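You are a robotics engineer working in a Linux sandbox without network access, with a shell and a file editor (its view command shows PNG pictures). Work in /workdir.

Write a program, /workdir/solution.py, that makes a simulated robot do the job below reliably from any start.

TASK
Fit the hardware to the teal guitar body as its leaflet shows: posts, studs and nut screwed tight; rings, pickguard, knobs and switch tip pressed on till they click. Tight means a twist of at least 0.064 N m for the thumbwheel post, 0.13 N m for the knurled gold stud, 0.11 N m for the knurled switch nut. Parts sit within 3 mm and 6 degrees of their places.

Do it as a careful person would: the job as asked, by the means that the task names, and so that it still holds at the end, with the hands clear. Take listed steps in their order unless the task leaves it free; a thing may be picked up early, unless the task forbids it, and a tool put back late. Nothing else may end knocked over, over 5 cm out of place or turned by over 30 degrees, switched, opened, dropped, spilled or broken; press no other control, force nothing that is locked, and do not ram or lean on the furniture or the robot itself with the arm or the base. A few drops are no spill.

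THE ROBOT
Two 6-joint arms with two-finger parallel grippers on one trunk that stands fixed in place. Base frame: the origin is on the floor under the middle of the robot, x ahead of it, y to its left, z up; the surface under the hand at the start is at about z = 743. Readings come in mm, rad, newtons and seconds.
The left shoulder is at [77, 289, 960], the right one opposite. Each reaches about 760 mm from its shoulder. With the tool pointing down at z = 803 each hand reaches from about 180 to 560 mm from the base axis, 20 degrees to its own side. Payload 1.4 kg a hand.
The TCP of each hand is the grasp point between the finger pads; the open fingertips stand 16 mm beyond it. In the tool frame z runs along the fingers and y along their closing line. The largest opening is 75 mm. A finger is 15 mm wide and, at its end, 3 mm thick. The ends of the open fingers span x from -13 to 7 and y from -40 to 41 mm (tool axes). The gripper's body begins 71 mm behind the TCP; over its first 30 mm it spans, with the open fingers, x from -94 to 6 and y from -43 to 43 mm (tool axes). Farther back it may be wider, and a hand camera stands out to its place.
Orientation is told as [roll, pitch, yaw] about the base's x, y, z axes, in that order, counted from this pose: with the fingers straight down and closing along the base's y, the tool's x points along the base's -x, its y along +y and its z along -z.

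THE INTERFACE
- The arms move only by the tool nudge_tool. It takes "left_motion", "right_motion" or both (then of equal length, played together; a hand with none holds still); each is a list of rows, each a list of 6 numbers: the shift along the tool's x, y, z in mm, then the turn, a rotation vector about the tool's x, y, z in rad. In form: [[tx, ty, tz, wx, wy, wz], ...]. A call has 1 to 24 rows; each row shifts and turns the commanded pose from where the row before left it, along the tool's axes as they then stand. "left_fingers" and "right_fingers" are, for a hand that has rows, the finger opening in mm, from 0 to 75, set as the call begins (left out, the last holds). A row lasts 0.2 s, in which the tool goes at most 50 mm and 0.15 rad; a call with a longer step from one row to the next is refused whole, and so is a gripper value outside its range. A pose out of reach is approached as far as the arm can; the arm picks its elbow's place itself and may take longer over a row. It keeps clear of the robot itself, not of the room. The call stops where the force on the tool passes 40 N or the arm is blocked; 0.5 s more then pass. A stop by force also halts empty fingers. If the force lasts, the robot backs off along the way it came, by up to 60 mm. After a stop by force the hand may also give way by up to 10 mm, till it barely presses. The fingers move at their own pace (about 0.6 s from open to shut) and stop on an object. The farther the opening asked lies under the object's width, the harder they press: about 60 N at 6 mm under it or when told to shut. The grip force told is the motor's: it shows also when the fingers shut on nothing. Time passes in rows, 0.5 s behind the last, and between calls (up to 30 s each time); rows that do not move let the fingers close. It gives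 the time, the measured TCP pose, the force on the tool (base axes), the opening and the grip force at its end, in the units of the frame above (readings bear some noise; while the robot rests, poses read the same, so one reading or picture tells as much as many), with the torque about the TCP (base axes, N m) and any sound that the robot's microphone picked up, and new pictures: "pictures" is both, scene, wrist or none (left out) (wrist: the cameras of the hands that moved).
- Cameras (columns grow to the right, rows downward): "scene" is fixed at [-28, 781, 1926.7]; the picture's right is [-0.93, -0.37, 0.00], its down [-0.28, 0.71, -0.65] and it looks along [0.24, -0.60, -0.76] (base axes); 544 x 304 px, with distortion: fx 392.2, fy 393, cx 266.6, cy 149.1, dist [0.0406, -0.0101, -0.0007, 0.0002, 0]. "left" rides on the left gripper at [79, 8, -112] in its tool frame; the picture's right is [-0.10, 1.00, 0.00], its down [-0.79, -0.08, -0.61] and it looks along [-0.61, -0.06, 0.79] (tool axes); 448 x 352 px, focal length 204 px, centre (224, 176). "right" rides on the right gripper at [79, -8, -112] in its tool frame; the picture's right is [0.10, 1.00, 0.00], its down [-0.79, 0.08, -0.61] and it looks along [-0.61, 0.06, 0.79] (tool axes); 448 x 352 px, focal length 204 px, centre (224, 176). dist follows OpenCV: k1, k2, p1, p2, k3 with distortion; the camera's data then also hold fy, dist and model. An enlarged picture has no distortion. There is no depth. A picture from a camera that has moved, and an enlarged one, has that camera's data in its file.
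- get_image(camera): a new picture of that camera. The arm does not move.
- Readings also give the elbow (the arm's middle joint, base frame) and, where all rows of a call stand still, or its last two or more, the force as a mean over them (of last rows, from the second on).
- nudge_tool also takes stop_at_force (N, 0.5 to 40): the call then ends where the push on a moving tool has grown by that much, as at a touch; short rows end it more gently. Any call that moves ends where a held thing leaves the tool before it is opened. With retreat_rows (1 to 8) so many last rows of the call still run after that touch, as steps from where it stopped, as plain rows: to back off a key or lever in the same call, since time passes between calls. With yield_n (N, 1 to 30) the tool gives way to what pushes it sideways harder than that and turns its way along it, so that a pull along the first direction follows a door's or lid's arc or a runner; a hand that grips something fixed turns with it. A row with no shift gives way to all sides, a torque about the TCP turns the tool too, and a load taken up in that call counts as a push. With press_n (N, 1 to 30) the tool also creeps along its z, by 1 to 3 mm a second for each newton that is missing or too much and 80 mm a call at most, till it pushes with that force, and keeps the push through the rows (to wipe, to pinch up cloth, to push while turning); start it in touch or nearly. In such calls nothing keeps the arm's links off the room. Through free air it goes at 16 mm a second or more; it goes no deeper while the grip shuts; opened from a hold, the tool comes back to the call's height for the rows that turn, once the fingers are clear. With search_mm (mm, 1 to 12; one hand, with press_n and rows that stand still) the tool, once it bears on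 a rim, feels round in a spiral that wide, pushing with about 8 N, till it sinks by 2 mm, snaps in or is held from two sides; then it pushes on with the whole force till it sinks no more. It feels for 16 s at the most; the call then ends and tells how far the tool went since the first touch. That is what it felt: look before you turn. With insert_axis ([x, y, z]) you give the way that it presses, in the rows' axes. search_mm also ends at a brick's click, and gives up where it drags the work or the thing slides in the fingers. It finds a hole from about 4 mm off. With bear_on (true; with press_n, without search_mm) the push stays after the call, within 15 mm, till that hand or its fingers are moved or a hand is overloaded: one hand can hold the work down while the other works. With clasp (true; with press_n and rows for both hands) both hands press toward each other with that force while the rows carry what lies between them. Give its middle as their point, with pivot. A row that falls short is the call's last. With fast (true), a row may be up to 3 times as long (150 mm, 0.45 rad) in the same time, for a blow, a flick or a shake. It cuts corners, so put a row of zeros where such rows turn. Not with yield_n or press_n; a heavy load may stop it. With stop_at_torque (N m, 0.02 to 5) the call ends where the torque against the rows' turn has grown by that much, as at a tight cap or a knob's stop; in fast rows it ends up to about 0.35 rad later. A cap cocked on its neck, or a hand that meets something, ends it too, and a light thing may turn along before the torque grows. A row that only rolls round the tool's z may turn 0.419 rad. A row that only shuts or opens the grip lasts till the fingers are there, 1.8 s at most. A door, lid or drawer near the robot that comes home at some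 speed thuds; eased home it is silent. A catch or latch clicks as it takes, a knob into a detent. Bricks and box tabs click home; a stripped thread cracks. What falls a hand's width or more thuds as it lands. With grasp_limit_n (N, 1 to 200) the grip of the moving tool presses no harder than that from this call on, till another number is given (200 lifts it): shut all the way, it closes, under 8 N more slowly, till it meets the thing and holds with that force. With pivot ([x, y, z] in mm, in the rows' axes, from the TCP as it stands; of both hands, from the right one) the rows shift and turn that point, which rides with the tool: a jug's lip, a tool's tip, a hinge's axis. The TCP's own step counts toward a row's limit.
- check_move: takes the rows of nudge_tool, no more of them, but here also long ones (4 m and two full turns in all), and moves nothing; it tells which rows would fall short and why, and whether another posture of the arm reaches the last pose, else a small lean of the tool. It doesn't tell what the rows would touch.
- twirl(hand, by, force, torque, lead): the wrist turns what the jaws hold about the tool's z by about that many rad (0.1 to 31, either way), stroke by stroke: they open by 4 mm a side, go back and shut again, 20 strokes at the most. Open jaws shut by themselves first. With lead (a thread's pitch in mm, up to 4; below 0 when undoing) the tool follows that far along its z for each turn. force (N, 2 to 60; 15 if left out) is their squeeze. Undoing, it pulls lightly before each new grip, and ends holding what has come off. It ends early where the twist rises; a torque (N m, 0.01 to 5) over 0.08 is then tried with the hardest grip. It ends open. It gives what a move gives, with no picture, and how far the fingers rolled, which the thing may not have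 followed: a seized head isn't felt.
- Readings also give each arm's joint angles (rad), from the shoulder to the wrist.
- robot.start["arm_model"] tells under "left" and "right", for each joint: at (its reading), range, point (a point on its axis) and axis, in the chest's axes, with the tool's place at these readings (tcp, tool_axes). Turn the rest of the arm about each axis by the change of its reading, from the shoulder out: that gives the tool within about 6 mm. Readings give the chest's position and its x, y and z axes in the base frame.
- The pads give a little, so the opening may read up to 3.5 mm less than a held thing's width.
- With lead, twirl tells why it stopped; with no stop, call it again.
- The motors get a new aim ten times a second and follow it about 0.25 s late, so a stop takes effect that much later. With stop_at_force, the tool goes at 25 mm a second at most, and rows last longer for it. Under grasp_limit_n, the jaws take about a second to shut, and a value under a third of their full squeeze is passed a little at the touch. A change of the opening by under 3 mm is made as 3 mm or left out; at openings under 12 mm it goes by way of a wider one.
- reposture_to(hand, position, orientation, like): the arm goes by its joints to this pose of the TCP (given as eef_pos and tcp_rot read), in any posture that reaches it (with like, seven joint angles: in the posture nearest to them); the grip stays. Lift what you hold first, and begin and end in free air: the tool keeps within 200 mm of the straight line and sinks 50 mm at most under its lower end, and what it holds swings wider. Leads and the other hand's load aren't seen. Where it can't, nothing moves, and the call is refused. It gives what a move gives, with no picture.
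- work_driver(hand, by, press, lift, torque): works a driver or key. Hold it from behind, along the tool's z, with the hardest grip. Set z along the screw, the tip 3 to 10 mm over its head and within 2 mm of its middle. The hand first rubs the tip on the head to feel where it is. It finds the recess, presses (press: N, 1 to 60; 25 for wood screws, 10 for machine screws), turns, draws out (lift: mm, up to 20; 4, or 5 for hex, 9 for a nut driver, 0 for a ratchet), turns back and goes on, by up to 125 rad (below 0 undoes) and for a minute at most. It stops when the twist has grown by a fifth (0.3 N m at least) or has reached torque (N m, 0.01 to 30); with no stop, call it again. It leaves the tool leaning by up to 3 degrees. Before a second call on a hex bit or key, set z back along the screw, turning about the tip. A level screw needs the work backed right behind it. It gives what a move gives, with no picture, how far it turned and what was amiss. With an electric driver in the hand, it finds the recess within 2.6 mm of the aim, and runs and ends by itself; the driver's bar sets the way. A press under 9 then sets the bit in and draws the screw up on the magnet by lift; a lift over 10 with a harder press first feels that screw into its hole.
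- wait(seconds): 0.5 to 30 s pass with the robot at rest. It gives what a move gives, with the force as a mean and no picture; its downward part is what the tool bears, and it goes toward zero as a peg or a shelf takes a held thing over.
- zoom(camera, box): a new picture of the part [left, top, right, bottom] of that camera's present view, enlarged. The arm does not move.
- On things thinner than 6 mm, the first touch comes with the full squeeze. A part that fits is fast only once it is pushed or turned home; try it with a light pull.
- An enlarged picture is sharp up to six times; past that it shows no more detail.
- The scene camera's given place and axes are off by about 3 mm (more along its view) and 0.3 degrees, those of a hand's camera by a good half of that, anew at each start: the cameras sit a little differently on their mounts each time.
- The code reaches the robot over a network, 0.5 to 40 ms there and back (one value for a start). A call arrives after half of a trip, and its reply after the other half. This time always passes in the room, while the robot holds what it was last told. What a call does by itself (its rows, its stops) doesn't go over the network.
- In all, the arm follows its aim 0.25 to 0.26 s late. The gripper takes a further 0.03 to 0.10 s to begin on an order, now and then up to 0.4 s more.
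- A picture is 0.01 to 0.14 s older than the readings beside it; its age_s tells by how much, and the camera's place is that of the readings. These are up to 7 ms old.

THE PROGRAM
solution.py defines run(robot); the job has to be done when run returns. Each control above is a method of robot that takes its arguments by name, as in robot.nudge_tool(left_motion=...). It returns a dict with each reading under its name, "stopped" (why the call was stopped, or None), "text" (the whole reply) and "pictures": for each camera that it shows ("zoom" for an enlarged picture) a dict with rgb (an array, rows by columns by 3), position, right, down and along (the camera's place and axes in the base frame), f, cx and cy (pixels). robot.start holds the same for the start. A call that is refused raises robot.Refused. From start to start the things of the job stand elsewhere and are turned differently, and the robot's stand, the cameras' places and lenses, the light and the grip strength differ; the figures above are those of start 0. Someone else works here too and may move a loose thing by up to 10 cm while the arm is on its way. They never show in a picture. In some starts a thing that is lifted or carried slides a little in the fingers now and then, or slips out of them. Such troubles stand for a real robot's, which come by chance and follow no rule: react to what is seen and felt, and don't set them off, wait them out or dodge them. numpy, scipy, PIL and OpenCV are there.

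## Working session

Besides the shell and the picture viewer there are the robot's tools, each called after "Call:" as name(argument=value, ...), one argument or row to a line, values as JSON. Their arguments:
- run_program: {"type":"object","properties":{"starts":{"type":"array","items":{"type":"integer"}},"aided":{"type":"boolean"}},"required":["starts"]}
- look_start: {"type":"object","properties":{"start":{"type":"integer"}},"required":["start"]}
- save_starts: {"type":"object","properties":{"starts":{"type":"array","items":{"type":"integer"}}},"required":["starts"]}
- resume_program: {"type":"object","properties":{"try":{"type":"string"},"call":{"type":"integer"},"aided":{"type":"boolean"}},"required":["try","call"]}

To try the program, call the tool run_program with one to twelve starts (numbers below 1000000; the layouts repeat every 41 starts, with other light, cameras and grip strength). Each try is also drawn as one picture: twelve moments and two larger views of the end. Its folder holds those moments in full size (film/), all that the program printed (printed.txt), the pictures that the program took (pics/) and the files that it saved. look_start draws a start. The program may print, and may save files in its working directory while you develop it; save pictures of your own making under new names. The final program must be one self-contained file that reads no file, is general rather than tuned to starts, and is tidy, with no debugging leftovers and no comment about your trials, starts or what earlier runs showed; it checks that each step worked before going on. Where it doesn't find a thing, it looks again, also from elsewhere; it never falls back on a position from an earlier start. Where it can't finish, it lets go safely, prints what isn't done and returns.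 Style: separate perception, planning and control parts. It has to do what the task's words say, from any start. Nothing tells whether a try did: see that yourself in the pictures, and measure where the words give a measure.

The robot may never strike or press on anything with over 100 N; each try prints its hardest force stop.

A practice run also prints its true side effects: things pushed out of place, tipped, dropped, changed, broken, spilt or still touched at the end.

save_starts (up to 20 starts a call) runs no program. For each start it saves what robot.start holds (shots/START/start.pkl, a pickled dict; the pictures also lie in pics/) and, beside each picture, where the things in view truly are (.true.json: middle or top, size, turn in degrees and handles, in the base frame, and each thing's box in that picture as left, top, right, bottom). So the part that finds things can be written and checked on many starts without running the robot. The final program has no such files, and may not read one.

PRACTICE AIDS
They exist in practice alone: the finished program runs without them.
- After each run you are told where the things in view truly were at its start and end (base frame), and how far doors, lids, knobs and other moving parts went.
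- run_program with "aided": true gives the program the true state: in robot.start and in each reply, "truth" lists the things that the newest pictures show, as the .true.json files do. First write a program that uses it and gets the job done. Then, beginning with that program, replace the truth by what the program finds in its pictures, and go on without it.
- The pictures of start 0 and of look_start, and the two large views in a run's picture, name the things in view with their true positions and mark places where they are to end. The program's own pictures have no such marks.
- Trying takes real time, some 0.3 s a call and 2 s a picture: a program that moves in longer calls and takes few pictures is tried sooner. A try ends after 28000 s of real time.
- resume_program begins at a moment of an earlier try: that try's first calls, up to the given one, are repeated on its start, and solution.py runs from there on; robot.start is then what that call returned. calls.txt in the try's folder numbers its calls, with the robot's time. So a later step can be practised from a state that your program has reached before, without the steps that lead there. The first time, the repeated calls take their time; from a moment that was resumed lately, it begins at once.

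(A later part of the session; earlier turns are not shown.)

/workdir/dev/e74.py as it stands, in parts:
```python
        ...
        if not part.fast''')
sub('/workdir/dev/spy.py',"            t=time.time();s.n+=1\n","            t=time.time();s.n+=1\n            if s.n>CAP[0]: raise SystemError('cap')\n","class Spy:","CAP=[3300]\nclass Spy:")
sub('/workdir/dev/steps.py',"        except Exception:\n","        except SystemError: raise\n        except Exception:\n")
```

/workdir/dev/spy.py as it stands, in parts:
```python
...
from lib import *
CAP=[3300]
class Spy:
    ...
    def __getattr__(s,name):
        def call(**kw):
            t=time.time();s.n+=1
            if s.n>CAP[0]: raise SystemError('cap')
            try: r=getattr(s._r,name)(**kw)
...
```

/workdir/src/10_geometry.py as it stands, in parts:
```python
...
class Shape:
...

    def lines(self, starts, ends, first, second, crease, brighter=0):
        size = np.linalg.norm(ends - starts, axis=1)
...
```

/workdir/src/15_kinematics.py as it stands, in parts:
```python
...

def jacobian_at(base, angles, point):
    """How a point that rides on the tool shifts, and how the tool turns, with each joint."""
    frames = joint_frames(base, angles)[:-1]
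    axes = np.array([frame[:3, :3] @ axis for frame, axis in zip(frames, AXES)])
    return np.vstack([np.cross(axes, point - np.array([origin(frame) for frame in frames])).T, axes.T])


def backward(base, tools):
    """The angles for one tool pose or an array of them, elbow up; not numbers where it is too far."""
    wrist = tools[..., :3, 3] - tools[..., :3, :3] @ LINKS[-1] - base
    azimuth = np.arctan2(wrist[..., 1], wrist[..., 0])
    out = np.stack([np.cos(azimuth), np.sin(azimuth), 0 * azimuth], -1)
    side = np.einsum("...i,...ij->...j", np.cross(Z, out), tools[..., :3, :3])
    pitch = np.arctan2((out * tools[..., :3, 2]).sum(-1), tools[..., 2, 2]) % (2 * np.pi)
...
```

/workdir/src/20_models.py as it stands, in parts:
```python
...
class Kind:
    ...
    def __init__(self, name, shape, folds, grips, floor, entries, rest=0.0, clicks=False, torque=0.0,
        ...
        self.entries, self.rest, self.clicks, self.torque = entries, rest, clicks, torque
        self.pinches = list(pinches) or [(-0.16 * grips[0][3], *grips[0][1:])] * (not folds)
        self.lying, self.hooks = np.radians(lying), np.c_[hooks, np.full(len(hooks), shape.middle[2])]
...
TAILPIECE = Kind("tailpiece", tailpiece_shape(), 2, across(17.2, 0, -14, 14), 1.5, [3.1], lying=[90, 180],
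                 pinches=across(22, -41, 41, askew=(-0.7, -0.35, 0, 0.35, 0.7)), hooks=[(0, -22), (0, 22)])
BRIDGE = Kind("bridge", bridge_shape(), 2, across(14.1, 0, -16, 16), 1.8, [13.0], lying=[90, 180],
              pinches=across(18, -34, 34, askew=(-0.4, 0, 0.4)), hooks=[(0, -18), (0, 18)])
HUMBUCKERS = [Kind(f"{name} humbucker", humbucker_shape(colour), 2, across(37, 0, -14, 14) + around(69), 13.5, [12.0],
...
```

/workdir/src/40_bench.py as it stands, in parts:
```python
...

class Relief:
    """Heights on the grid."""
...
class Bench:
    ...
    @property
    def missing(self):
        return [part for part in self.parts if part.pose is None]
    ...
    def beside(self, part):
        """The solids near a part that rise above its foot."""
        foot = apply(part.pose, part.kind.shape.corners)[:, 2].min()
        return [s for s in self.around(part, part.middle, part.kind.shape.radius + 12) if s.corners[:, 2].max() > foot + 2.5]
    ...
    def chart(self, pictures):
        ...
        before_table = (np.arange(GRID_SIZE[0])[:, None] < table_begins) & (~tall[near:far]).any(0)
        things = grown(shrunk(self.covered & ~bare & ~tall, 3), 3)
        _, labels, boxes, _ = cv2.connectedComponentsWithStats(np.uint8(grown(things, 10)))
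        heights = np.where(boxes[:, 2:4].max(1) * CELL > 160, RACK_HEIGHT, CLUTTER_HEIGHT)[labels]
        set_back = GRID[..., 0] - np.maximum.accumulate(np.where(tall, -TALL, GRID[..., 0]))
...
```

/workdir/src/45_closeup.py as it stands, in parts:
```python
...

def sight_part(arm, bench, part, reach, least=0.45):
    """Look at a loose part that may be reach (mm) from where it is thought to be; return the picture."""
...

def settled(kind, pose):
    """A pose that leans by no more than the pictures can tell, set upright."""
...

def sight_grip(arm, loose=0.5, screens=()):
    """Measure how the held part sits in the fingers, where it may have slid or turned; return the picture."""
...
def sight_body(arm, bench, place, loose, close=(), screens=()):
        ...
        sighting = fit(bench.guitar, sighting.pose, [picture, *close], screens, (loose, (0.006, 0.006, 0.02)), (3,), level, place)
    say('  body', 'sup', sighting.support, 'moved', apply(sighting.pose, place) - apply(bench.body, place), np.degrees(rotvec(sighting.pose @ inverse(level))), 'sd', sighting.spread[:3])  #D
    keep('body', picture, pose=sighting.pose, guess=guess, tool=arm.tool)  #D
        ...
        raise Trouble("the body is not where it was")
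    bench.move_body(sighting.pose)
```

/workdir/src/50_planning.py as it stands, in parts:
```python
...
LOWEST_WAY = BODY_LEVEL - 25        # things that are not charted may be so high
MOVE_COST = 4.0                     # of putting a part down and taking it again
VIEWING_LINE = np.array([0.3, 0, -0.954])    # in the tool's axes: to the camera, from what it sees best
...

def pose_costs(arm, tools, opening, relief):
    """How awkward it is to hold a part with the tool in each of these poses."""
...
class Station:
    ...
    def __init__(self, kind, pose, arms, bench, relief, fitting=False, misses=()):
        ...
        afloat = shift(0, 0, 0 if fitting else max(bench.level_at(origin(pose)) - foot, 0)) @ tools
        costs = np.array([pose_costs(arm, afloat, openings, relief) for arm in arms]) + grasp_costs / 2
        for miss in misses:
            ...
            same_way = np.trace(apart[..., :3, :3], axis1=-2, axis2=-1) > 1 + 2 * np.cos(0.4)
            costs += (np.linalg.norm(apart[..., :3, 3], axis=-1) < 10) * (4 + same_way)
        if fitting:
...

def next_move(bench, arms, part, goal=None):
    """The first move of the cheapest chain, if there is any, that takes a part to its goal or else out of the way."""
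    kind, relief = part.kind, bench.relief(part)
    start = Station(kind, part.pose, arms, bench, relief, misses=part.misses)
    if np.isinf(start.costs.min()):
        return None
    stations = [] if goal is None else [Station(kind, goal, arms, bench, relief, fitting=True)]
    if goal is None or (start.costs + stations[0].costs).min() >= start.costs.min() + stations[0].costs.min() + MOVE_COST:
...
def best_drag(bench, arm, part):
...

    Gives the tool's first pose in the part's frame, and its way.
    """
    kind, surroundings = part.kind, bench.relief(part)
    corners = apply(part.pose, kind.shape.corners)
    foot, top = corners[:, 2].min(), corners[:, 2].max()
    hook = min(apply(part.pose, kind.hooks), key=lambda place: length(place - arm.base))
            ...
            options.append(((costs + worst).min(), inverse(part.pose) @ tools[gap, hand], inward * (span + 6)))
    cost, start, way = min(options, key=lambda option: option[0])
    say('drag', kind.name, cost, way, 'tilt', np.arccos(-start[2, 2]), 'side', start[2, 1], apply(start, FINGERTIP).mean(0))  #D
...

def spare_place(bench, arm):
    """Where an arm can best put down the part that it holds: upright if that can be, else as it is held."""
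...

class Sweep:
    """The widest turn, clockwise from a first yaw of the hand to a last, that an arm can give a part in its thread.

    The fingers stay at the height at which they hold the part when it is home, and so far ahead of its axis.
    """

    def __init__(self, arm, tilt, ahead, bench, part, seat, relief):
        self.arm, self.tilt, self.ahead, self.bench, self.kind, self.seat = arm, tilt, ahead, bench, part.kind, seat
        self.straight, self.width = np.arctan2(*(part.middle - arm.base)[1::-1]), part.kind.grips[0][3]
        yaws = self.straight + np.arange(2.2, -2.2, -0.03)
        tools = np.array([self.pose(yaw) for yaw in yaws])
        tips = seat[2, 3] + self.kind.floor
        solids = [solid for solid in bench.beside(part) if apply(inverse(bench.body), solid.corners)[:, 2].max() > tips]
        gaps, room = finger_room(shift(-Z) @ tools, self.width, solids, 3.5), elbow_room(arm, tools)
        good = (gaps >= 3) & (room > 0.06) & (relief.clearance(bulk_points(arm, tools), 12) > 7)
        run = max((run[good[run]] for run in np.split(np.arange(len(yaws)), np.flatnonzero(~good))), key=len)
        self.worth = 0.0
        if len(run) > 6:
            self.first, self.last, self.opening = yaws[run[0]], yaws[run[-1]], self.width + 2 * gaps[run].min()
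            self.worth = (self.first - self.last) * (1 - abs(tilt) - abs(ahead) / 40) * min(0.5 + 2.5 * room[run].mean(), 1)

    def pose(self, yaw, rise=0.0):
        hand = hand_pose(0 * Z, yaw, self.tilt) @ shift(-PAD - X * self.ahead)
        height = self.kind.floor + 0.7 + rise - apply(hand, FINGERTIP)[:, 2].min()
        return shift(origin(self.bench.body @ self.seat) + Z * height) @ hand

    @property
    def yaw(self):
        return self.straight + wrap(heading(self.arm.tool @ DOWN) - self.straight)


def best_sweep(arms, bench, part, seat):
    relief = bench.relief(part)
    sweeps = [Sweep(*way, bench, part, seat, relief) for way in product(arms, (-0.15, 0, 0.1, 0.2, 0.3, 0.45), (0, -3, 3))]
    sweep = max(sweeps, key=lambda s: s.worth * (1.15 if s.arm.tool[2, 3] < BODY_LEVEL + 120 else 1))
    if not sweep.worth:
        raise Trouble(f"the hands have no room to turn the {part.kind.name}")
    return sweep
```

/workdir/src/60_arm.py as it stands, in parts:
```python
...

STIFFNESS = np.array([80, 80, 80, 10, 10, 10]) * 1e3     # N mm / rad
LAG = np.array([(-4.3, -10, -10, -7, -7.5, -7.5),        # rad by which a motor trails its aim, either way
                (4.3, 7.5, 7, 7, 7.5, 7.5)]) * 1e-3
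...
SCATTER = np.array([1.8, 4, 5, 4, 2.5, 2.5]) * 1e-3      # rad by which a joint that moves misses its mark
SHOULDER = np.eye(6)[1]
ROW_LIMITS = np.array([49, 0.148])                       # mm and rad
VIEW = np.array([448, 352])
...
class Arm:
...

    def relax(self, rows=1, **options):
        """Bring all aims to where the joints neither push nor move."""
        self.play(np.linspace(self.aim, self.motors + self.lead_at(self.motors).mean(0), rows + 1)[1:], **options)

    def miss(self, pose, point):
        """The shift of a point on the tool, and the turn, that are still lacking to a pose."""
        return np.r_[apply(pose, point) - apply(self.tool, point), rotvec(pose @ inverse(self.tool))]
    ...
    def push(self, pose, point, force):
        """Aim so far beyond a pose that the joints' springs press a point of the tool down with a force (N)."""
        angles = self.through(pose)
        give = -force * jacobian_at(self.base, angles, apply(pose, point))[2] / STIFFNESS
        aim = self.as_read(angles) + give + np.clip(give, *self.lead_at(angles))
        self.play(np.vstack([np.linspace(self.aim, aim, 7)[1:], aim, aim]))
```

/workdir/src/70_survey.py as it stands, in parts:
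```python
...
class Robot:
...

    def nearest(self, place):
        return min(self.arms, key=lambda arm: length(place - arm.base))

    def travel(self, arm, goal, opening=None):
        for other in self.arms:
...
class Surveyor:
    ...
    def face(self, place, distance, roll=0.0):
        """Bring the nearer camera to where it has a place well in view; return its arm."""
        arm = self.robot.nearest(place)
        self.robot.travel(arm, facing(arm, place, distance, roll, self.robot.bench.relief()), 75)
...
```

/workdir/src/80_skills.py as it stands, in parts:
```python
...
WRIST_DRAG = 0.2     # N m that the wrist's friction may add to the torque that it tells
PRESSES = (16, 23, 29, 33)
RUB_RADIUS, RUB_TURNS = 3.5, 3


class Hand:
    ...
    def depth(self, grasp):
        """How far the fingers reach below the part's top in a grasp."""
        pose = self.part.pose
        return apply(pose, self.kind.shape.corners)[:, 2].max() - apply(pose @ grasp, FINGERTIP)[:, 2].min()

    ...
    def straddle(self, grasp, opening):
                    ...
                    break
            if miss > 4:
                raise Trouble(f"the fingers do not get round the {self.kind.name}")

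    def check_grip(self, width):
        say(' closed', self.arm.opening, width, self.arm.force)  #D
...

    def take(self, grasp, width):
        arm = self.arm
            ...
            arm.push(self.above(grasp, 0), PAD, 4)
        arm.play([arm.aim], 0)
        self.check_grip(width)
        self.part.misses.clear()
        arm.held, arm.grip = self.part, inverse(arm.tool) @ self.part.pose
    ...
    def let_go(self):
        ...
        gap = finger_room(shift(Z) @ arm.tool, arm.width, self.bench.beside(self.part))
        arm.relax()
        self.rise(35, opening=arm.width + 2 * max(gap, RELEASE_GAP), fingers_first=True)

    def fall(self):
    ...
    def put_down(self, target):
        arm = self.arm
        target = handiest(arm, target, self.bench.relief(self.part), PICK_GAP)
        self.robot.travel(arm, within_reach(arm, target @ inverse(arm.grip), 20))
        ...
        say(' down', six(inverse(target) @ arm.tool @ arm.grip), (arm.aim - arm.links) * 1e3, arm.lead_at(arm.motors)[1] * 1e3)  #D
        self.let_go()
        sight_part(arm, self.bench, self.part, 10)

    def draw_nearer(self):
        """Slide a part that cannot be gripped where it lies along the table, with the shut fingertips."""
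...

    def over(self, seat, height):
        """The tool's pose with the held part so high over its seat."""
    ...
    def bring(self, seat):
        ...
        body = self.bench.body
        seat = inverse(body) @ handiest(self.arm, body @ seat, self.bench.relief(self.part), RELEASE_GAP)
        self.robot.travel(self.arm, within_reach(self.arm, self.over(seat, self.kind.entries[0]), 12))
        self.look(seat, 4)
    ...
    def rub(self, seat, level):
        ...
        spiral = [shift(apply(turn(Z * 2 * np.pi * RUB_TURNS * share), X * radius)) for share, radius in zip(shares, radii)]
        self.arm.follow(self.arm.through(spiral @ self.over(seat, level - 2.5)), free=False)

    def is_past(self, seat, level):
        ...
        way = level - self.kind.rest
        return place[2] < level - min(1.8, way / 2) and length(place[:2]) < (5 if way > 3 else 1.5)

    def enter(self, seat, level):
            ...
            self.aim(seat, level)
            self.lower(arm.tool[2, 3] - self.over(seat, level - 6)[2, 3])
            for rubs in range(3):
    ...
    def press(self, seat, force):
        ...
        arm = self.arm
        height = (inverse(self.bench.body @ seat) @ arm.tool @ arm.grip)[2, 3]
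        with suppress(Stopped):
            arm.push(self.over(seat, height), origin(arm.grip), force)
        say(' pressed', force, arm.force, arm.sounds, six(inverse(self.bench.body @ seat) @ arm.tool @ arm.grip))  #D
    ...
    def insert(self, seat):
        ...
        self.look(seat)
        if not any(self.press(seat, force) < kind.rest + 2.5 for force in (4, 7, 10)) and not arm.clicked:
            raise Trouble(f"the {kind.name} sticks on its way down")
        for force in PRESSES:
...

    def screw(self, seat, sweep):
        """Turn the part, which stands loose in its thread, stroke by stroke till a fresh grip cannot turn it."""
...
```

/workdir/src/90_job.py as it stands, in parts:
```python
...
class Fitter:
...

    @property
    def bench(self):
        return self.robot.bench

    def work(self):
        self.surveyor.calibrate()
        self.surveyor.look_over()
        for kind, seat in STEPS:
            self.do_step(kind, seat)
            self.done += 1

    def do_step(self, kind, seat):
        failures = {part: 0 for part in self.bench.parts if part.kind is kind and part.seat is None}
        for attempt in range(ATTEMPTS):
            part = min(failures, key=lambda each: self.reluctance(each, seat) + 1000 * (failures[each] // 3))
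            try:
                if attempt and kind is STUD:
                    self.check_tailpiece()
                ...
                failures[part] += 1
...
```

```bash
cd /workdir/dev && cat > e90.py <<'EOF'
from ed import sub
# ---------- 45
sub('45',('def sight_part','def sight_grip'),'''def find_again(bench, part, picture, reach):
    """The best fit of a part that may be reach (mm) from where it is thought to be."""
    kind, far, screens = part.kind, reach > 6, bench.around(part, part.middle)
    guesses = variations(kind, part.pose, (0.06,) * far)
    find = locate(kind, guesses, picture, Palette(picture), reach, (4, 0.05) if far else (1.5, 0.03), screens)
    return best_attitude(find, picture, bench.level_at(find.middle), screens) if far and not part.fast else find


def adopt(part, find, least):
    """Give a part the pose of a find: spun as it was where that cannot be seen, and upright unless it clearly leans."""
    kind, pose = part.kind, find.pose
    say('  part', 'sup', find.support, 'hue', find.hue, 'merit', find.merit, 'moved', find.middle - part.middle, 'lean', lean(find.pose), 'z', find.pose[2, 3])  #D
    if max(find.merit, 0.78 * find.form) < least:
        raise Lost(f"the {kind.name} is not where it was")
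    if lean(pose) * kind.shape.radius < 1.0:
        pose = turn_about(find.middle, swing(pose[:3, 2], Z)) @ pose
    spin = heading(inverse(pose) @ part.pose)
    part.pose = pose @ turn(Z * (spin - wrap(spin, 2 * np.pi / kind.folds) if kind.folds else spin))


def sight_part(arm, bench, part, reach, least=0.45):
    picture = arm.picture_of(part.corners, reach + 8)
    find = find_again(bench, part, picture, reach)
    keep('part', picture, kind=part.kind.name, pose=find.pose, guess=part.pose, tool=arm.tool, reach=reach)  #D
    adopt(part, find, least)


''',", 'sd', sighting.spread[:3])",")",
'''    bench.move_body(sighting.pose)''','''    bench.move_body(sighting.pose)


def sight_seated(arm, bench, part, seat, loose):
    """Look at a part that was let go in its seat; it is on the seat's axis unless the picture clearly tells otherwise."""
    kind, offset = part.kind, inverse(bench.body @ seat) @ part.pose
    picture = arm.picture_of(part.corners, 5 * loose + 8)
    sight_body(arm, bench, origin(seat), loose, [picture], part.solids)
    part.pose = bench.body @ seat @ offset
    guesses = [bench.body @ seat @ shift(Z * height) for height in np.arange(0, max(offset[2, 3], kind.rest) + 4, 1.5)]
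    find = locate(kind, guesses, picture, Palette(picture), 0, ((0.5, 0.5, 1.5), 0.02), bench.around(part, part.middle), 2)
    say('  seated', find.support, six(inverse(bench.body @ seat) @ find.pose))  #D
    if find.support < 0.7 and clearly_better(astray := find_again(bench, part, picture, 5 * loose), find):
        find = astray
    keep('seated', picture, kind=kind.name, pose=find.pose, guess=part.pose, tool=arm.tool, home=bench.body @ seat)  #D
    adopt(part, find, 0.3 if part.fast else 0.42)''')
# ---------- 40
sub('40','''    @property
    def solids(self):''','''    @property
    def corners(self):
        return apply(self.pose, self.kind.shape.corners)

    @property
    def solids(self):''',
'''        things = grown(shrunk(self.covered & ~bare & ~tall, 3), 3)
''','''        things = grown(shrunk(self.covered & ~bare & ~tall, 3), 3)
        things |= squared_off(things) & ~bare
''',
'''class Relief:''','''def squared_off(mask):
    """Each patch filled out to its least rectangle, since a part that lies against a thing hides some of it."""
    outlines = cv2.findContours(np.uint8(mask), cv2.RETR_EXTERNAL, cv2.CHAIN_APPROX_SIMPLE)[0]
    filled = np.uint8(mask)
    for outline in outlines:
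        cv2.fillConvexPoly(filled, np.int32(cv2.boxPoints(cv2.minAreaRect(outline)).round()), 1)
    return filled > 0


class Relief:''',
"foot = apply(part.pose, part.kind.shape.corners)[:, 2].min()","foot = part.corners[:, 2].min()")
# ---------- 15
sub('15',('def jacobian_at','def backward'),'''def jacobian_at(base, angles, point):
    """How a point that rides on the tool shifts, and how the tool turns, with each joint."""
    frames = np.stack(joint_frames(base, angles)[:-1], -3)
    axes = np.einsum("...kij,kj->...ki", frames[..., :3, :3], AXES)
    return np.concatenate([np.cross(axes, point[..., None, :] - frames[..., :3, 3]), axes], -1).swapaxes(-1, -2)


def give(base, angles, point, force):
    """How far the joints must be aimed beyond their angles for their springs to press a point down with a force (N)."""
    return -force * jacobian_at(base, angles, point)[..., 2, :] / STIFFNESS


''','''DOWN = ''','''STIFFNESS = np.array([80, 80, 80, 10, 10, 10]) * 1e3     # N mm / rad
DOWN = ''')
# ---------- 60
sub('60','''STIFFNESS = np.array([80, 80, 80, 10, 10, 10]) * 1e3     # N mm / rad
''','','''SHOULDER = np.eye(6)[1]
''','''SHOULDER, ELBOW = np.eye(6)[1:3]
''',
('    def relax','    def miss'),'''    def relax(self, rows=1, **options):
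        """Bring all aims to where the joints neither push nor move, and would sooner sink than rise."""
        neutral = self.motors + self.lead_at(self.motors).mean(0) + 0.002 * (SHOULDER + ELBOW)
        self.play(np.linspace(self.aim, neutral, rows + 1)[1:], **options)

''',
('    def settle','    def line'),'''    def settle(self, pose, point, weights, tries):
        """Close in on a pose till the weighted miss is under 1; tell how large it is in the end."""
        trim = self.trim
        for _ in range(tries):
            error = weights @ self.miss(pose, point)
            say('   settle', _, self.miss(pose, point) * [1, 1, 1, 57, 57, 57], length(error))  #D
            if length(error) < 1:
                break
            self.step(fewest_joints(weights @ jacobian_at(self.base, self.angles, apply(self.tool, point)), error))
        error = weights @ self.miss(pose, point)
        if error[2] < -1.5:    # held up by something, which tells nothing of the friction
            self.trim = trim
        return length(error)

    def through(self, poses):
        """The angles for a row of poses, of which all but the last may be left out if they are out of reach."""
        path = backward(self.base, np.array(poses))
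        reached = leeway(self.as_read(path)) > -0.02
        if not reached[-1] or reached.mean() < 0.7:
            raise Trouble(f"a pose is out of the {self.side} arm's reach")
        return path[reached]

''',
('        angles = self.through(pose)','        self.play(np.vstack'),'''        angles = self.through([pose])[0]
        beyond = give(self.base, angles, apply(pose, point), force)
        aim = self.as_read(angles) + beyond + np.clip(beyond, *self.lead_at(angles))
''')
# ---------- 20
sub('20',"pinches=across(22, -41, 41, askew=(-0.7, -0.35, 0, 0.35, 0.7)), hooks=[(0, -22), (0, 22)])",
"""pinches=across(22, -41, 41, askew=(-0.25, 0, 0.25)) + across(24, -20, 20, askew=(-0.4, 0.4)),
                 hooks=[(0, -22), (0, 22)])""",
"pinches=across(18, -34, 34, askew=(-0.4, 0, 0.4)), hooks","pinches=across(14.1, -34, 34) + across(21, -32, 32, askew=(-0.4, 0.4)), hooks",
'''        self.pinches = list''','''        self.caught = max(rest + 2.5, entries[-1] - 1.8 if torque else 0)    # a thread may catch as soon as it is in
        self.pinches = list''')
# ---------- 50
sub('50',('def pose_costs','@cache'),'''def pose_costs(arm, tools, opening, relief, pressing=False):
    """How awkward it is to hold a part with the tool in each of these poses, or to press it down there."""
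    tilt, side = tilt_of(tools), np.abs(tools[..., 2, 1])
    sensible = (tilt > -0.85) & (tilt < 1.0) & (side < 0.45)
    costs = np.where(sensible, 4 * tilt ** 2 + 30 * side ** 2, np.inf)
    costs[sensible] += tightness(arm, tools[sensible], np.broadcast_to(opening, costs.shape)[sensible], relief)
    if pressing:
        possible = np.isfinite(costs)
        angles = backward(arm.base, tools[possible])
        aims = arm.as_read(angles) + give(arm.base, angles, tools[possible][:, :3, 3], 25)
        costs[possible] += 0.5 * np.clip(5 - np.minimum(own_room(forward(arm.base, aims)), 200 * leeway(aims)), 0, 30)
    return costs


''',
"costs = np.array([pose_costs(arm, afloat, openings, relief) for arm in arms]) + grasp_costs / 2",
"costs = np.array([pose_costs(arm, afloat, openings, relief, fitting and kind.clicks) for arm in arms]) + grasp_costs / 2",
"< 10) * (4 + same_way)","< 10) * (2 + same_way + 3 * apart[..., 1, 1] ** 4)",
'''    if np.isinf(start.costs.min()):
        return None
''','''    arm, taking = nearest_of(arms, part.middle), start.costs.min()
    far = length((part.middle - arm.base)[:2]) > 450
    if np.isinf(taking) or (far and taking > DRAG_COST and taking > DRAG_COST + best_drag(bench, arm, part)[0]):
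        return None
''',
'''    """The first move of the cheapest chain, if there is any, that takes a part to its goal or else out of the way."""''',
'''    """The first move of the cheapest chain that takes a part to its goal or else out of the way.

    There is none for a part that had better be drawn nearer first.
    """''',
'''def next_move(''','''def nearest_of(arms, place):
    return min(arms, key=lambda arm: length(place - arm.base))


def next_move(''',
'''MOVE_COST = 4.0                     # of putting a part down and taking it again''',
'''MOVE_COST, DRAG_COST = 4.0, 8.0     # of putting a part down and taking it again, and of sliding it along''',
"    Gives the tool's first pose in the part's frame, and its way.","    Gives the cost, the tool's first pose in the part's frame, and its way.",
'''    corners = apply(part.pose, kind.shape.corners)
    foot, top''','''    corners = part.corners
    foot, top''',
('    cost, start, way = min(options','def spare_place'),'''    cost, start, way = min(options, key=lambda option: option[0]); say('drag', kind.name, cost, way, 'tilt', np.arccos(-start[2, 2]), 'side', start[2, 1], apply(start, FINGERTIP).mean(0))  #D
    return min(options, key=lambda option: option[0])


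def handiest(arm, target, relief, fitting):
    """Of the poses that are equal to a target, the one to which the arm best brings the part as it holds it."""
    kind = arm.held.kind
    targets, opening = look_alikes(kind, target), arm.width + 2 * (RELEASE_GAP if fitting else PICK_GAP)
    for rise in (0, 2, 5):
        costs = pose_costs(arm, shift(Z * rise) @ targets @ inverse(arm.grip), opening, relief, fitting and kind.clicks)
        if np.isfinite(costs.min()):
            return targets[costs.argmin()]
    raise Trouble(f"the {kind.name} cannot be put there as it is held")


''',
('class Sweep',None),'''class Sweep:
    """The widest turn, clockwise from a first yaw of the hand to a last, that an arm can give a part in its thread.

    The fingers stay at least a rise over the height at which they hold the part when it is home, and so far ahead of its axis.
    """

    def __init__(self, arm, tilt, ahead, rise, bench, part, seat, relief):
        self.arm, self.tilt, self.ahead, self.rise = arm, tilt, ahead, rise
        self.bench, self.kind, self.seat = bench, part.kind, seat
        self.straight, self.width = np.arctan2(*(part.middle - arm.base)[1::-1]), part.kind.grips[0][3]
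        yaws = self.straight + np.arange(2.2, -2.2, -0.03)
        tools = np.array([self.pose(yaw) for yaw in yaws])
        tips = seat[2, 3] + self.kind.floor + rise
        solids = [solid for solid in bench.beside(part) if apply(inverse(bench.body), solid.corners)[:, 2].max() > tips]
        gaps, room = finger_room(shift(-Z) @ tools, self.width, solids, 2.8), elbow_room(arm, tools)
        good = (gaps >= 3) & (room > 0.06) & (relief.clearance(bulk_points(arm, tools), 12) > 7)
        run = max((run[good[run]] for run in np.split(np.arange(len(yaws)), np.flatnonzero(~good))), key=len)
        self.worth = 0.0
        if len(run) > 6:
            self.first, self.last, self.opening = yaws[run[0]], yaws[run[-1]], self.width + 2 * gaps[run].min()
            self.worth = (self.first - self.last) * (1 - abs(tilt) - abs(ahead) / 40) * min(0.5 + 2.5 * room[run].mean(), 1)

    def pose(self, yaw, height=0.0):
        hand = hand_pose(0 * Z, yaw, self.tilt) @ shift(-PAD - X * self.ahead)
        height += self.kind.floor + 0.7 + self.rise - apply(hand, FINGERTIP)[:, 2].min()
        return shift(origin(self.bench.body @ self.seat) + Z * height) @ hand

    @property
    def yaw(self):
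        return self.straight + wrap(heading(self.arm.tool @ DOWN) - self.straight)


def best_sweep(arms, rise, bench, part, seat):
    relief = bench.relief(part)
    ways = product(arms, (-0.15, 0, 0.1, 0.2, 0.3, 0.45), (0, 2, -3))
    sweep = max((Sweep(*way, rise, bench, part, seat, relief) for way in ways),
                key=lambda each: each.worth * (1.15 if each.arm.tool[2, 3] < BODY_LEVEL + 120 else 1))
    if not sweep.worth:
        raise Trouble(f"the hands have no room to turn the {part.kind.name}")
    return sweep
''')
sub('70',('    def nearest','    def travel'),'',"arm = self.robot.nearest(place)","arm = nearest_of(self.robot.arms, place)")
# ---------- 80
sub('80',
'''        pose = self.part.pose
        return apply(pose, self.kind.shape.corners)[:, 2].max() - apply(pose @ grasp, FINGERTIP)[:, 2].min()''',
'''        return self.part.corners[:, 2].max() - apply(self.part.pose @ grasp, FINGERTIP)[:, 2].min()''',
"            if miss > 4:","            if miss > np.clip(1.25 * self.depth(grasp) - 1.5, 4, 6):",
('    def check_grip','    def take'),'''    def shut(self, narrowest, widest):
        """Shut the fingers; tell whether they hold something of about the right width."""
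        arm = self.arm
        arm.play([arm.aim], 0)
        say(' closed', arm.opening, narrowest, widest, arm.force)  #D
        arm.width = arm.opening + PAD_GIVE
        return narrowest < arm.width < widest

''',
'''        arm.play([arm.aim], 0)
        self.check_grip(width)
''','''        if not self.shut(0.45 * width + 1, width + 6):
            raise Lost(f"the fingers missed the {self.kind.name}")
''',
'''PRESSES = ''','''PAD_GIVE = 2.0       # mm by which the opening reads less than what is held
PRESSES = ''',
'''        arm.relax()
        self.rise(35''','''        self.rise(35''',
"handiest(arm, target, self.bench.relief(self.part), PICK_GAP)","handiest(arm, target, self.bench.relief(self.part), fitting=False)",
'''        self.let_go()
        sight_part(arm, self.bench, self.part, 10)''','''        arm.relax()
        self.let_go()
        sight_part(arm, self.bench, self.part, 10)''',
('    def draw_nearer','    def over'),'''    def plan_drag(self):
        cost, start, way = best_drag(self.bench, self.arm, self.part)
        if np.isinf(cost):
            raise Trouble(f"the hands have no way to move the {self.kind.name}")
        return start, way

    def draw_nearer(self):
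        """Slide a part that cannot well be gripped where it lies along the table, with the shut fingertips."""
        arm, part = self.arm, self.part
        self.approach(self.plan_drag()[0], 0)
        start, way = self.plan_drag()
        arm.play([arm.aim], 0)
        self.robot.travel(arm, self.above(start, self.depth(start) + 14))
        sight_part(arm, self.bench, part, 8)
        arm.glide(self.above(start, 0), 5)
        low = self.above(start, -11)
        arm.follow(np.vstack([arm.line(arm.tool, low, 3), arm.line(low, shift(way) @ low, 5)]), free=False)
        keep('drag', arm.picture_of(part.corners, 40), kind=self.kind.name, pose=shift(way * .7) @ part.pose)  #D
        part.pose = shift(0.7 * way) @ part.pose
        part.misses.clear()
        self.rise(40)

    # ---- fitting; a seat is the fitted part's pose in the body's frame

    def offset(self, seat):
        """The part's pose in its seat's frame."""
        return inverse(self.bench.body @ seat) @ (self.part.pose if self.arm.held is None else self.arm.tool @ self.arm.grip)

    def look(self, seat, loose=1.0):
        """Measure the part's offset from its seat."""
        arm, bench, part = self.arm, self.bench, self.part
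        if arm.held is None:
            sight_seated(arm, bench, part, seat, loose)
        else:
            picture = sight_grip(arm, min(loose / 2, 1), bench.around(part, origin(arm.tool)))
            sight_body(arm, bench, origin(seat), loose, [picture], part.solids)
        say(' at', six(self.offset(seat)), 'F', arm.force, 'open', arm.opening)  #D
        return self.offset(seat)

''',
"self.bench.relief(self.part), RELEASE_GAP)\n        self.robot","self.bench.relief(self.part), fitting=True)\n        self.robot",
"self.over(seat, level - 2.5)), free","self.over(seat, min(level, self.offset(seat)[2, 3]) - 2.5)), free",
"level - min(1.8, way / 2)","level - min(4 if self.kind.clicks else 1.8, way / 2)",
"self.over(seat, level - 6)","self.over(seat, level - 7)",
'''        height = (inverse(self.bench.body @ seat) @ arm.tool @ arm.grip)[2, 3]
        with suppress(Stopped):
            arm.push(self.over(seat, height), origin(arm.grip), force)''','''        with suppress(Stopped):
            arm.push(self.over(seat, self.offset(seat)[2, 3]), origin(arm.grip), force)''',
'''        if not any(self.press(seat, force) < kind.rest + 2.5 for force in (4, 7, 10)) and not arm.clicked:
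            raise''','''        for force in (4, 7, 10):
            if self.press(seat, force) < kind.rest + 2.5:
                break
        if self.offset(seat)[2, 3] > kind.caught and not arm.clicked:
            raise''',
('    def screw',None),'''    def take_hold(self, seat, sweep):
        """Shut the fingers on the part at the beginning of a sweep, unless they would catch something else."""
        arm = self.arm
        if arm.settle(sweep.pose(sweep.first), PAD, SWEEP_WEIGHTS, 5) > 2:
            return False
        if self.shut(sweep.width - 2.5, sweep.width + 1.5):
            return True
        arm.play([arm.aim], sweep.opening)
        return False

    def turn_once(self, sweep):
        """Turn the gripped part through a sweep; tell whether it stood the torque from the start."""
        torque = self.kind.torque + WRIST_DRAG
        try:
            self.stroke(sweep, sweep.first, sweep.last, 0.8, rest=0, free=False, stop_at_torque=torque)
        except Stopped:
            say('  stopped', sweep.yaw, sweep.first, sweep.last)  #D
            return sweep.first - sweep.yaw < 0.35 and self.holds_against(sweep, torque)
        return False

    def screw(self, seat, sweep):
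        """Turn the part in, stroke by stroke, till a fresh grip cannot turn it or it sinks under a sweep that is high."""
        arm, lowest = self.arm, sweep.rise
        top = self.depth(inverse(self.part.pose) @ sweep.pose(sweep.first))
        self.robot.travel(arm, sweep.pose(sweep.first, top + 6), sweep.opening + 10)
        sweep.rise = max(lowest, 0.7 * self.look(seat, 4)[2, 3])
        for height in (top + 3 - sweep.rise + lowest, 0.5):
            arm.glide(sweep.pose(sweep.first, height), 6, opening=sweep.opening)
            arm.settle(sweep.pose(sweep.first, height), PAD, SWEEP_WEIGHTS, 5)
            self.look(seat)
        turned, unseen, holds, slips = 0.0, 0.0, 0, 0
        while turned < 70 and slips < 5:
            sweep.rise = max(lowest, 0.7 * self.offset(seat)[2, 3])
            if lowest and self.offset(seat)[2, 3] < lowest - 1.2:
                return self.rise(20)
            if not self.take_hold(seat, sweep):
                slips += 1
                self.look(seat)
                continue
            if self.turn_once(sweep):
                holds += 1
                arm.relax()
                if self.look(seat)[2, 3] < 1.6 or holds == 3:
                    arm.grip = inverse(arm.tool) @ self.part.pose
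                    return self.let_go()
            angle = max(sweep.first - sweep.yaw, 0.3)
            turned, unseen, slips = turned + angle, unseen + angle, 0
            say(' stroke', turned, sweep.first, sweep.last, sweep.opening, arm.moment, arm.force, arm.opening)  #D
            self.stroke(sweep, sweep.yaw, sweep.first, pace=0.28, opening=sweep.opening, fingers_first=True, fast=True)
            if unseen > 3.5:
                unseen = 0.0
                self.look(seat)
        raise Trouble(f"the {self.kind.name} does not get tight")
''','''RUB_RADIUS, RUB_TURNS = 3.5, 3
''','''RUB_RADIUS, RUB_TURNS = 3.5, 3
SWEEP_WEIGHTS = np.diag([0.6, 0.6, 0.8, 20, 20, 15])
''')
EOF
python e90.py && grep -n "apply(part.pose, part.kind.shape.corners)\|apply(self.pose, self.kind.shape.corners)\|robot.nearest" ../src/*.py; grep -h " closed" ../runs/033*/notes.txt | awk '{print $5, $4-$5}' | sort -n | awk '{a[$1]=a[$1]" "$2} END{for(k in a) print k":"substr(a[k],1,120)}' | sort -n
```

```text
../src/40_bench.py:85:        return apply(self.pose, self.kind.shape.corners)
../src/90_job.py:12:    outlines = [cv2.convexHull(np.float32(apply(part.pose, part.kind.shape.corners)[:, :2])) for part in (upper, lower)]
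../src/90_job.py:107:                Hand(self.robot, self.robot.nearest(part.middle), part).draw_nearer()
10.0: -1.5 -1.7 -1.8 -2
10.5: -1.3 -1.3 -1.3 -1.4 -1.5 -1.5 -1.5 -1.5 -1.5 -1.5 -1.5 -1.5 -1.5
14.1: -0.9 -1.1 -1.1 -1.1 -1.2 -1.2 -1.3 -1.3
17.2: -0.1 -0.1 -0.1 -0.2 -1.6 -1.6 -1.7 -1.7 -1.7 -1.7 -1.7 -1.7 -1.8 -1.8 -1.8 -1.8 -1.8 -1.8 -1.8 -1.8 -1.8 -1.8 -1.8 -1.8
18.0: -5.1
19.2: -1.4 -1.4 -1.4 -1.4 -1.4 -1.4 -1.4 -1.4 -1.4 -1.5 -1.5 -1.6 -1.6 -1.6 -1.6 -1.6 -1.6 -1.6 -1.6 -1.6 -1.6 -1.6 -1.6 -1.6
22.0: -2.6 -22 -22
25: -1 -1 -1.2 -1.2 -1.2 -1.2 -1.2 -1.2 -1.2 -1.2 -1.2 -1.2 -1.3 -1.3 -1.4 -1.4 -1.4 -1.4 -1.4 -1.5 -1.5 -1.5 -1.5 -1.5 -1.
34: -1.2 -1.2 -1.4 -1.7 -1.8 -1.8 -2.1 -2.2 -2.4 -2.5
37: -0.5 -0.5 -0.5 -0.5 -0.5 -0.5 -0.6 -0.6 -0.6 -0.6 -0.6 -0.6 -0.6 -0.7 -0.7 -0.7 -0.7 -0.7 -0.7 -0.7 -0.7 -0.7 -0.8 -0.9
38.9: -0.8 -0.9 -0.9 -0.9 -1 -1.5
40.88: -1.68 -1.98
46.1: -1.2 -1.2 -1.2 -1.3 -1.3 -1.3 -1.3 -1.3 -1.4 -1.4 -1.4 -1.4 -1.4 -1.5 -1.5 -1.5 -1.6 -1.6 -1.6 -1.6 -1.6
69: -0.8 -1 -1
```

```bash
cd /workdir/dev && cat > e91.py <<'EOF'
from ed import sub
sub('80','''        top = self.depth(inverse(self.part.pose) @ sweep.pose(sweep.first))
        self.robot.travel(arm, sweep.pose(sweep.first, top + 6), sweep.opening + 10)''','''        self.robot.travel(arm, sweep.pose(sweep.first, 22), sweep.opening + 10)''',
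"(top + 3 - sweep.rise + lowest, 0.5)","(9, 0.5)")
sub('90',"np.float32(apply(part.pose, part.kind.shape.corners)[:, :2])","np.float32(part.corners[:, :2])",
"self.robot.nearest(part.middle)","nearest_of(self.robot.arms, part.middle)",
('    def work','    def fetch'),'''    def work(self):
        self.surveyor.calibrate()
        self.surveyor.look_over()
        for kind, seat in STEPS:
            self.do_step(kind, seat)
            self.done += 1

    def do_step(self, kind, seat):
        if kind is STUD and not self.clamped:    # both studs go in before one is turned, to keep the tailpiece in place
            self.persist(self.set_in, STUD, dict(STEPS)[STUD])
        self.persist(self.fit_part, kind, seat)

    def persist(self, action, kind, seat):
        """Do something with a part of a kind and a seat; after trouble, look again and try anew."""
        failures = {part: 0 for part in self.bench.parts if part.kind is kind and part.seat is None}
        for attempt in range(ATTEMPTS):
            part = min(failures, key=lambda each: self.reluctance(each, seat) + 1000 * (failures[each] // 3))
            try:
                if attempt and kind is STUD:
                    self.check_tailpiece()
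                return action(part, seat)
            except Trouble as trouble:
                print(f"Trying again: {trouble}.")
                say('TROUBLE', trouble, [(f.name, f.lineno) for f in __import__('traceback').extract_tb(trouble.__traceback__)][1:])  #D
                failures[part] += 1
                self.recover()
        raise Trouble(f"a {kind.name} could not be fitted")

    def distance(self, part, seat):
        return length((part.middle - origin(self.bench.body @ seat))[:2])

    def reluctance(self, part, seat):
        """Of parts that are alike, the one that is in the seat already comes first, then one that lies free and near."""
        if part.pose is None:
            return 900
        for kind, other in STEPS:
            if kind is part.kind and self.distance(part, other) < 12:
                return -np.inf if other is seat else np.inf
        return self.distance(part, seat) + 400 * any(lies_on(other, part) for other in self.bench.parts)

    def in_seat(self, part, seat, highest):
        """Whether a part is on its seat's axis, upright, and not higher over it than it may be."""
        offset, kind = inverse(self.bench.body @ seat) @ part.pose, part.kind
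        askew = abs(wrap(heading(offset), 2 * np.pi / kind.folds)) * kind.shape.radius if kind.folds else 0
        return length(offset[:2, 3]) + askew < part.leeway and -5 < offset[2, 3] < highest and lean(offset) < 0.1

    def set_in(self, part, seat):
        """Put a part into its seat, unless it is there already; one that clicks is pressed home."""
        kind, self.in_hand = part.kind, part
        if part.pose is None:
            self.surveyor.look_for(part)
        if self.distance(part, seat) < 20:
            Hand(self.robot, self.surveyor.face(part.middle, 230), part).look(seat, 4)
        part.fast = part.fast and self.distance(part, seat) < 8
        if not part.fast and (kind.clicks or not self.in_seat(part, seat, kind.caught)):
            hand = self.fetch(part, seat)
            turned = hand.bring(seat)
            try:
                hand.insert(turned)
            finally:
                part.fast = kind.clicks and hand.arm.clicked
            hand.let_go()
            hand.look(turned, 3)
        if not self.in_seat(part, seat, kind.caught if kind.torque else part.leeway):
            raise Trouble(f"the {kind.name} is not in its seat")

    def tighten(self, part, seat):
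        """A stud that still stands high is first turned with the fingers over the tailpiece, where they have more room."""
        self.in_hand, part.fast = part, True
        for rise in (5, 0) if part.kind is STUD and not self.in_seat(part, seat, 4.5) else (0,):
            sweep = best_sweep(self.robot.arms, rise, self.bench, part, seat)
            hand = Hand(self.robot, sweep.arm, part)
            say('sweep', sweep.arm.side, rise, sweep.tilt, sweep.ahead, sweep.first - sweep.last)  #D
            hand.screw(seat, sweep)
        hand.look(seat, 3)
        if not self.in_seat(part, seat, part.leeway):
            raise Trouble(f"the {part.kind.name} is not screwed home")

    def fit_part(self, part, seat):
        self.set_in(part, seat)
        if part.kind is STUD:
            self.check_tailpiece()
        if part.kind.torque:
            self.tighten(part, seat)
        self.bench.set_seat(part, seat)

    @property
    def clamped(self):
        return any(part.kind is STUD and part.fast for part in self.bench.parts)

    def check_tailpiece(self):
        """Till a stud clamps it, the tailpiece lies on two low bushings and is easily knocked off them."""
        if not self.clamped:
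            tailpiece = next(part for part in self.bench.parts if part.kind is TAILPIECE)
            self.bench.set_seat(tailpiece, None)
            self.persist(self.fit_part, TAILPIECE, dict(STEPS)[TAILPIECE])

''')
sub('40','''    @property
    def corners(self):''','''    @property
    def leeway(self):
        """How far (mm) it may seem to be from its seat; one that is fast can only seem so."""
        return 4.0 if self.fast else 2.7

    @property
    def corners(self):''')
sub('/workdir/dev/spy.py',"if s.n>CAP[0]: raise","if s.n>CAP[0] or time.time()-s.t0>CAP[1]*60: raise","CAP=[3300]","CAP=[3600,62]")
EOF
python e91.py && python build.py /tmp/b.py && cat d83.py | head -60; cat d82.py | head -40
```

```text
2627 lines; unused: ['__call__'] long: 5 False
"""replay kept pictures through the present close-up code"""
from spy import *
import lib,re
class FakeArm:
    def __init__(s,d): s.p=unpack(d['pic']);s.tool=d['tool'];s.empty=False
    def picture_of(s,*a): return s.p
def records(run):
    ns=sorted(int(re.findall(r'state_(\d+)',f)[0]) for f in glob.glob(f'/workdir/runs/{run}/state_*.pkl'));cur=None
    for d in load(f'/workdir/runs/{run}/pics.pkl'):
        k=max([n for n in ns if n<d['n']],default=None)
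        if k is None: continue
        if k!=cur: F=restore(None,run,k);F.bench.remodel();cur=k
        if d['tag']=='body': yield d,F.bench;F.bench.move_body(d['pose'])
        else: yield d,F.bench
def part_for(b,d):
    ps=[p for p in b.parts if p.kind.name==d['kind'] and p.seat is None] or [p for p in b.parts if p.kind.name==d['kind']]
    p=min(ps,key=lambda p:999 if p.pose is None else length(origin(p.pose)-origin(d['guess'])));p.pose=d['guess'];return p
if __name__=='__main__':
  lib.say=lambda*a:0
  for run in sys.argv[2:]:
    out=[]
    for d,b in records(run):
        if d['tag'] in('part','grip'): p=part_for(b,d)
        if sys.argv[1]=='far' and d['tag']=='part' and d['reach']>=18 and b.level_at(origin(d['guess']))==b.table:
            try: sight_part(FakeArm(d),b,p,d['reach'])
            except Trouble: out.append('%d lost'%d['n']);continue
            f=lambda T:apply(T,p.kind.shape.corners)[:,2].min()-b.table
            if abs(f(p.pose)-f(d['pose']))>1.5 or abs(lean(p.pose)-lean(d['pose']))>.06: out.append('%d %s %.0f,%.1f>%.0f,%.1f'%(d['n'],d['kind'][-4:],f(d['pose']),lean(d['pose']),f(p.pose),lean(p.pose)))
        if sys.argv[1]=='grip' and d['tag']=='grip' and length(six(inverse(d['guess'])@d['pose']))>2.5:
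            a=FakeArm(d);a.held=p;a.grip=inverse(a.tool)@d['guess']
            try: sight_grip(a,1.0)
            except Trouble: continue
            if length(six(inverse(p.pose)@d['pose']))>1.5: out.append('%d %s %.1f>%.1f'%(d['n'],d['kind'][-4:],length(six(inverse(d['guess'])@d['pose'])),length(six(inverse(d['guess'])@p.pose))))
        if d['tag'] in('part','grip'): p.pose=d['pose']
    print(run,' | '.join(out)[:520])
from d54 import *
import lib
for st in range(20):
    b=layout(st)
    for part in b.parts:
        if part.pose is not None:
            a=min(arms,key=lambda a:length(part.middle-a.base));d=length((part.middle-a.base)[:2])
            if d>610:
                s=Station(part.kind,part.pose,arms,b,b.relief(part));G=grasps_of(part.kind);c=s.costs.min(0)
                print(st,part.kind.name[-9:],int(d),'%.0f/%.0f'%(c[~G[3]].min(),c.min()),end=' | ')
```

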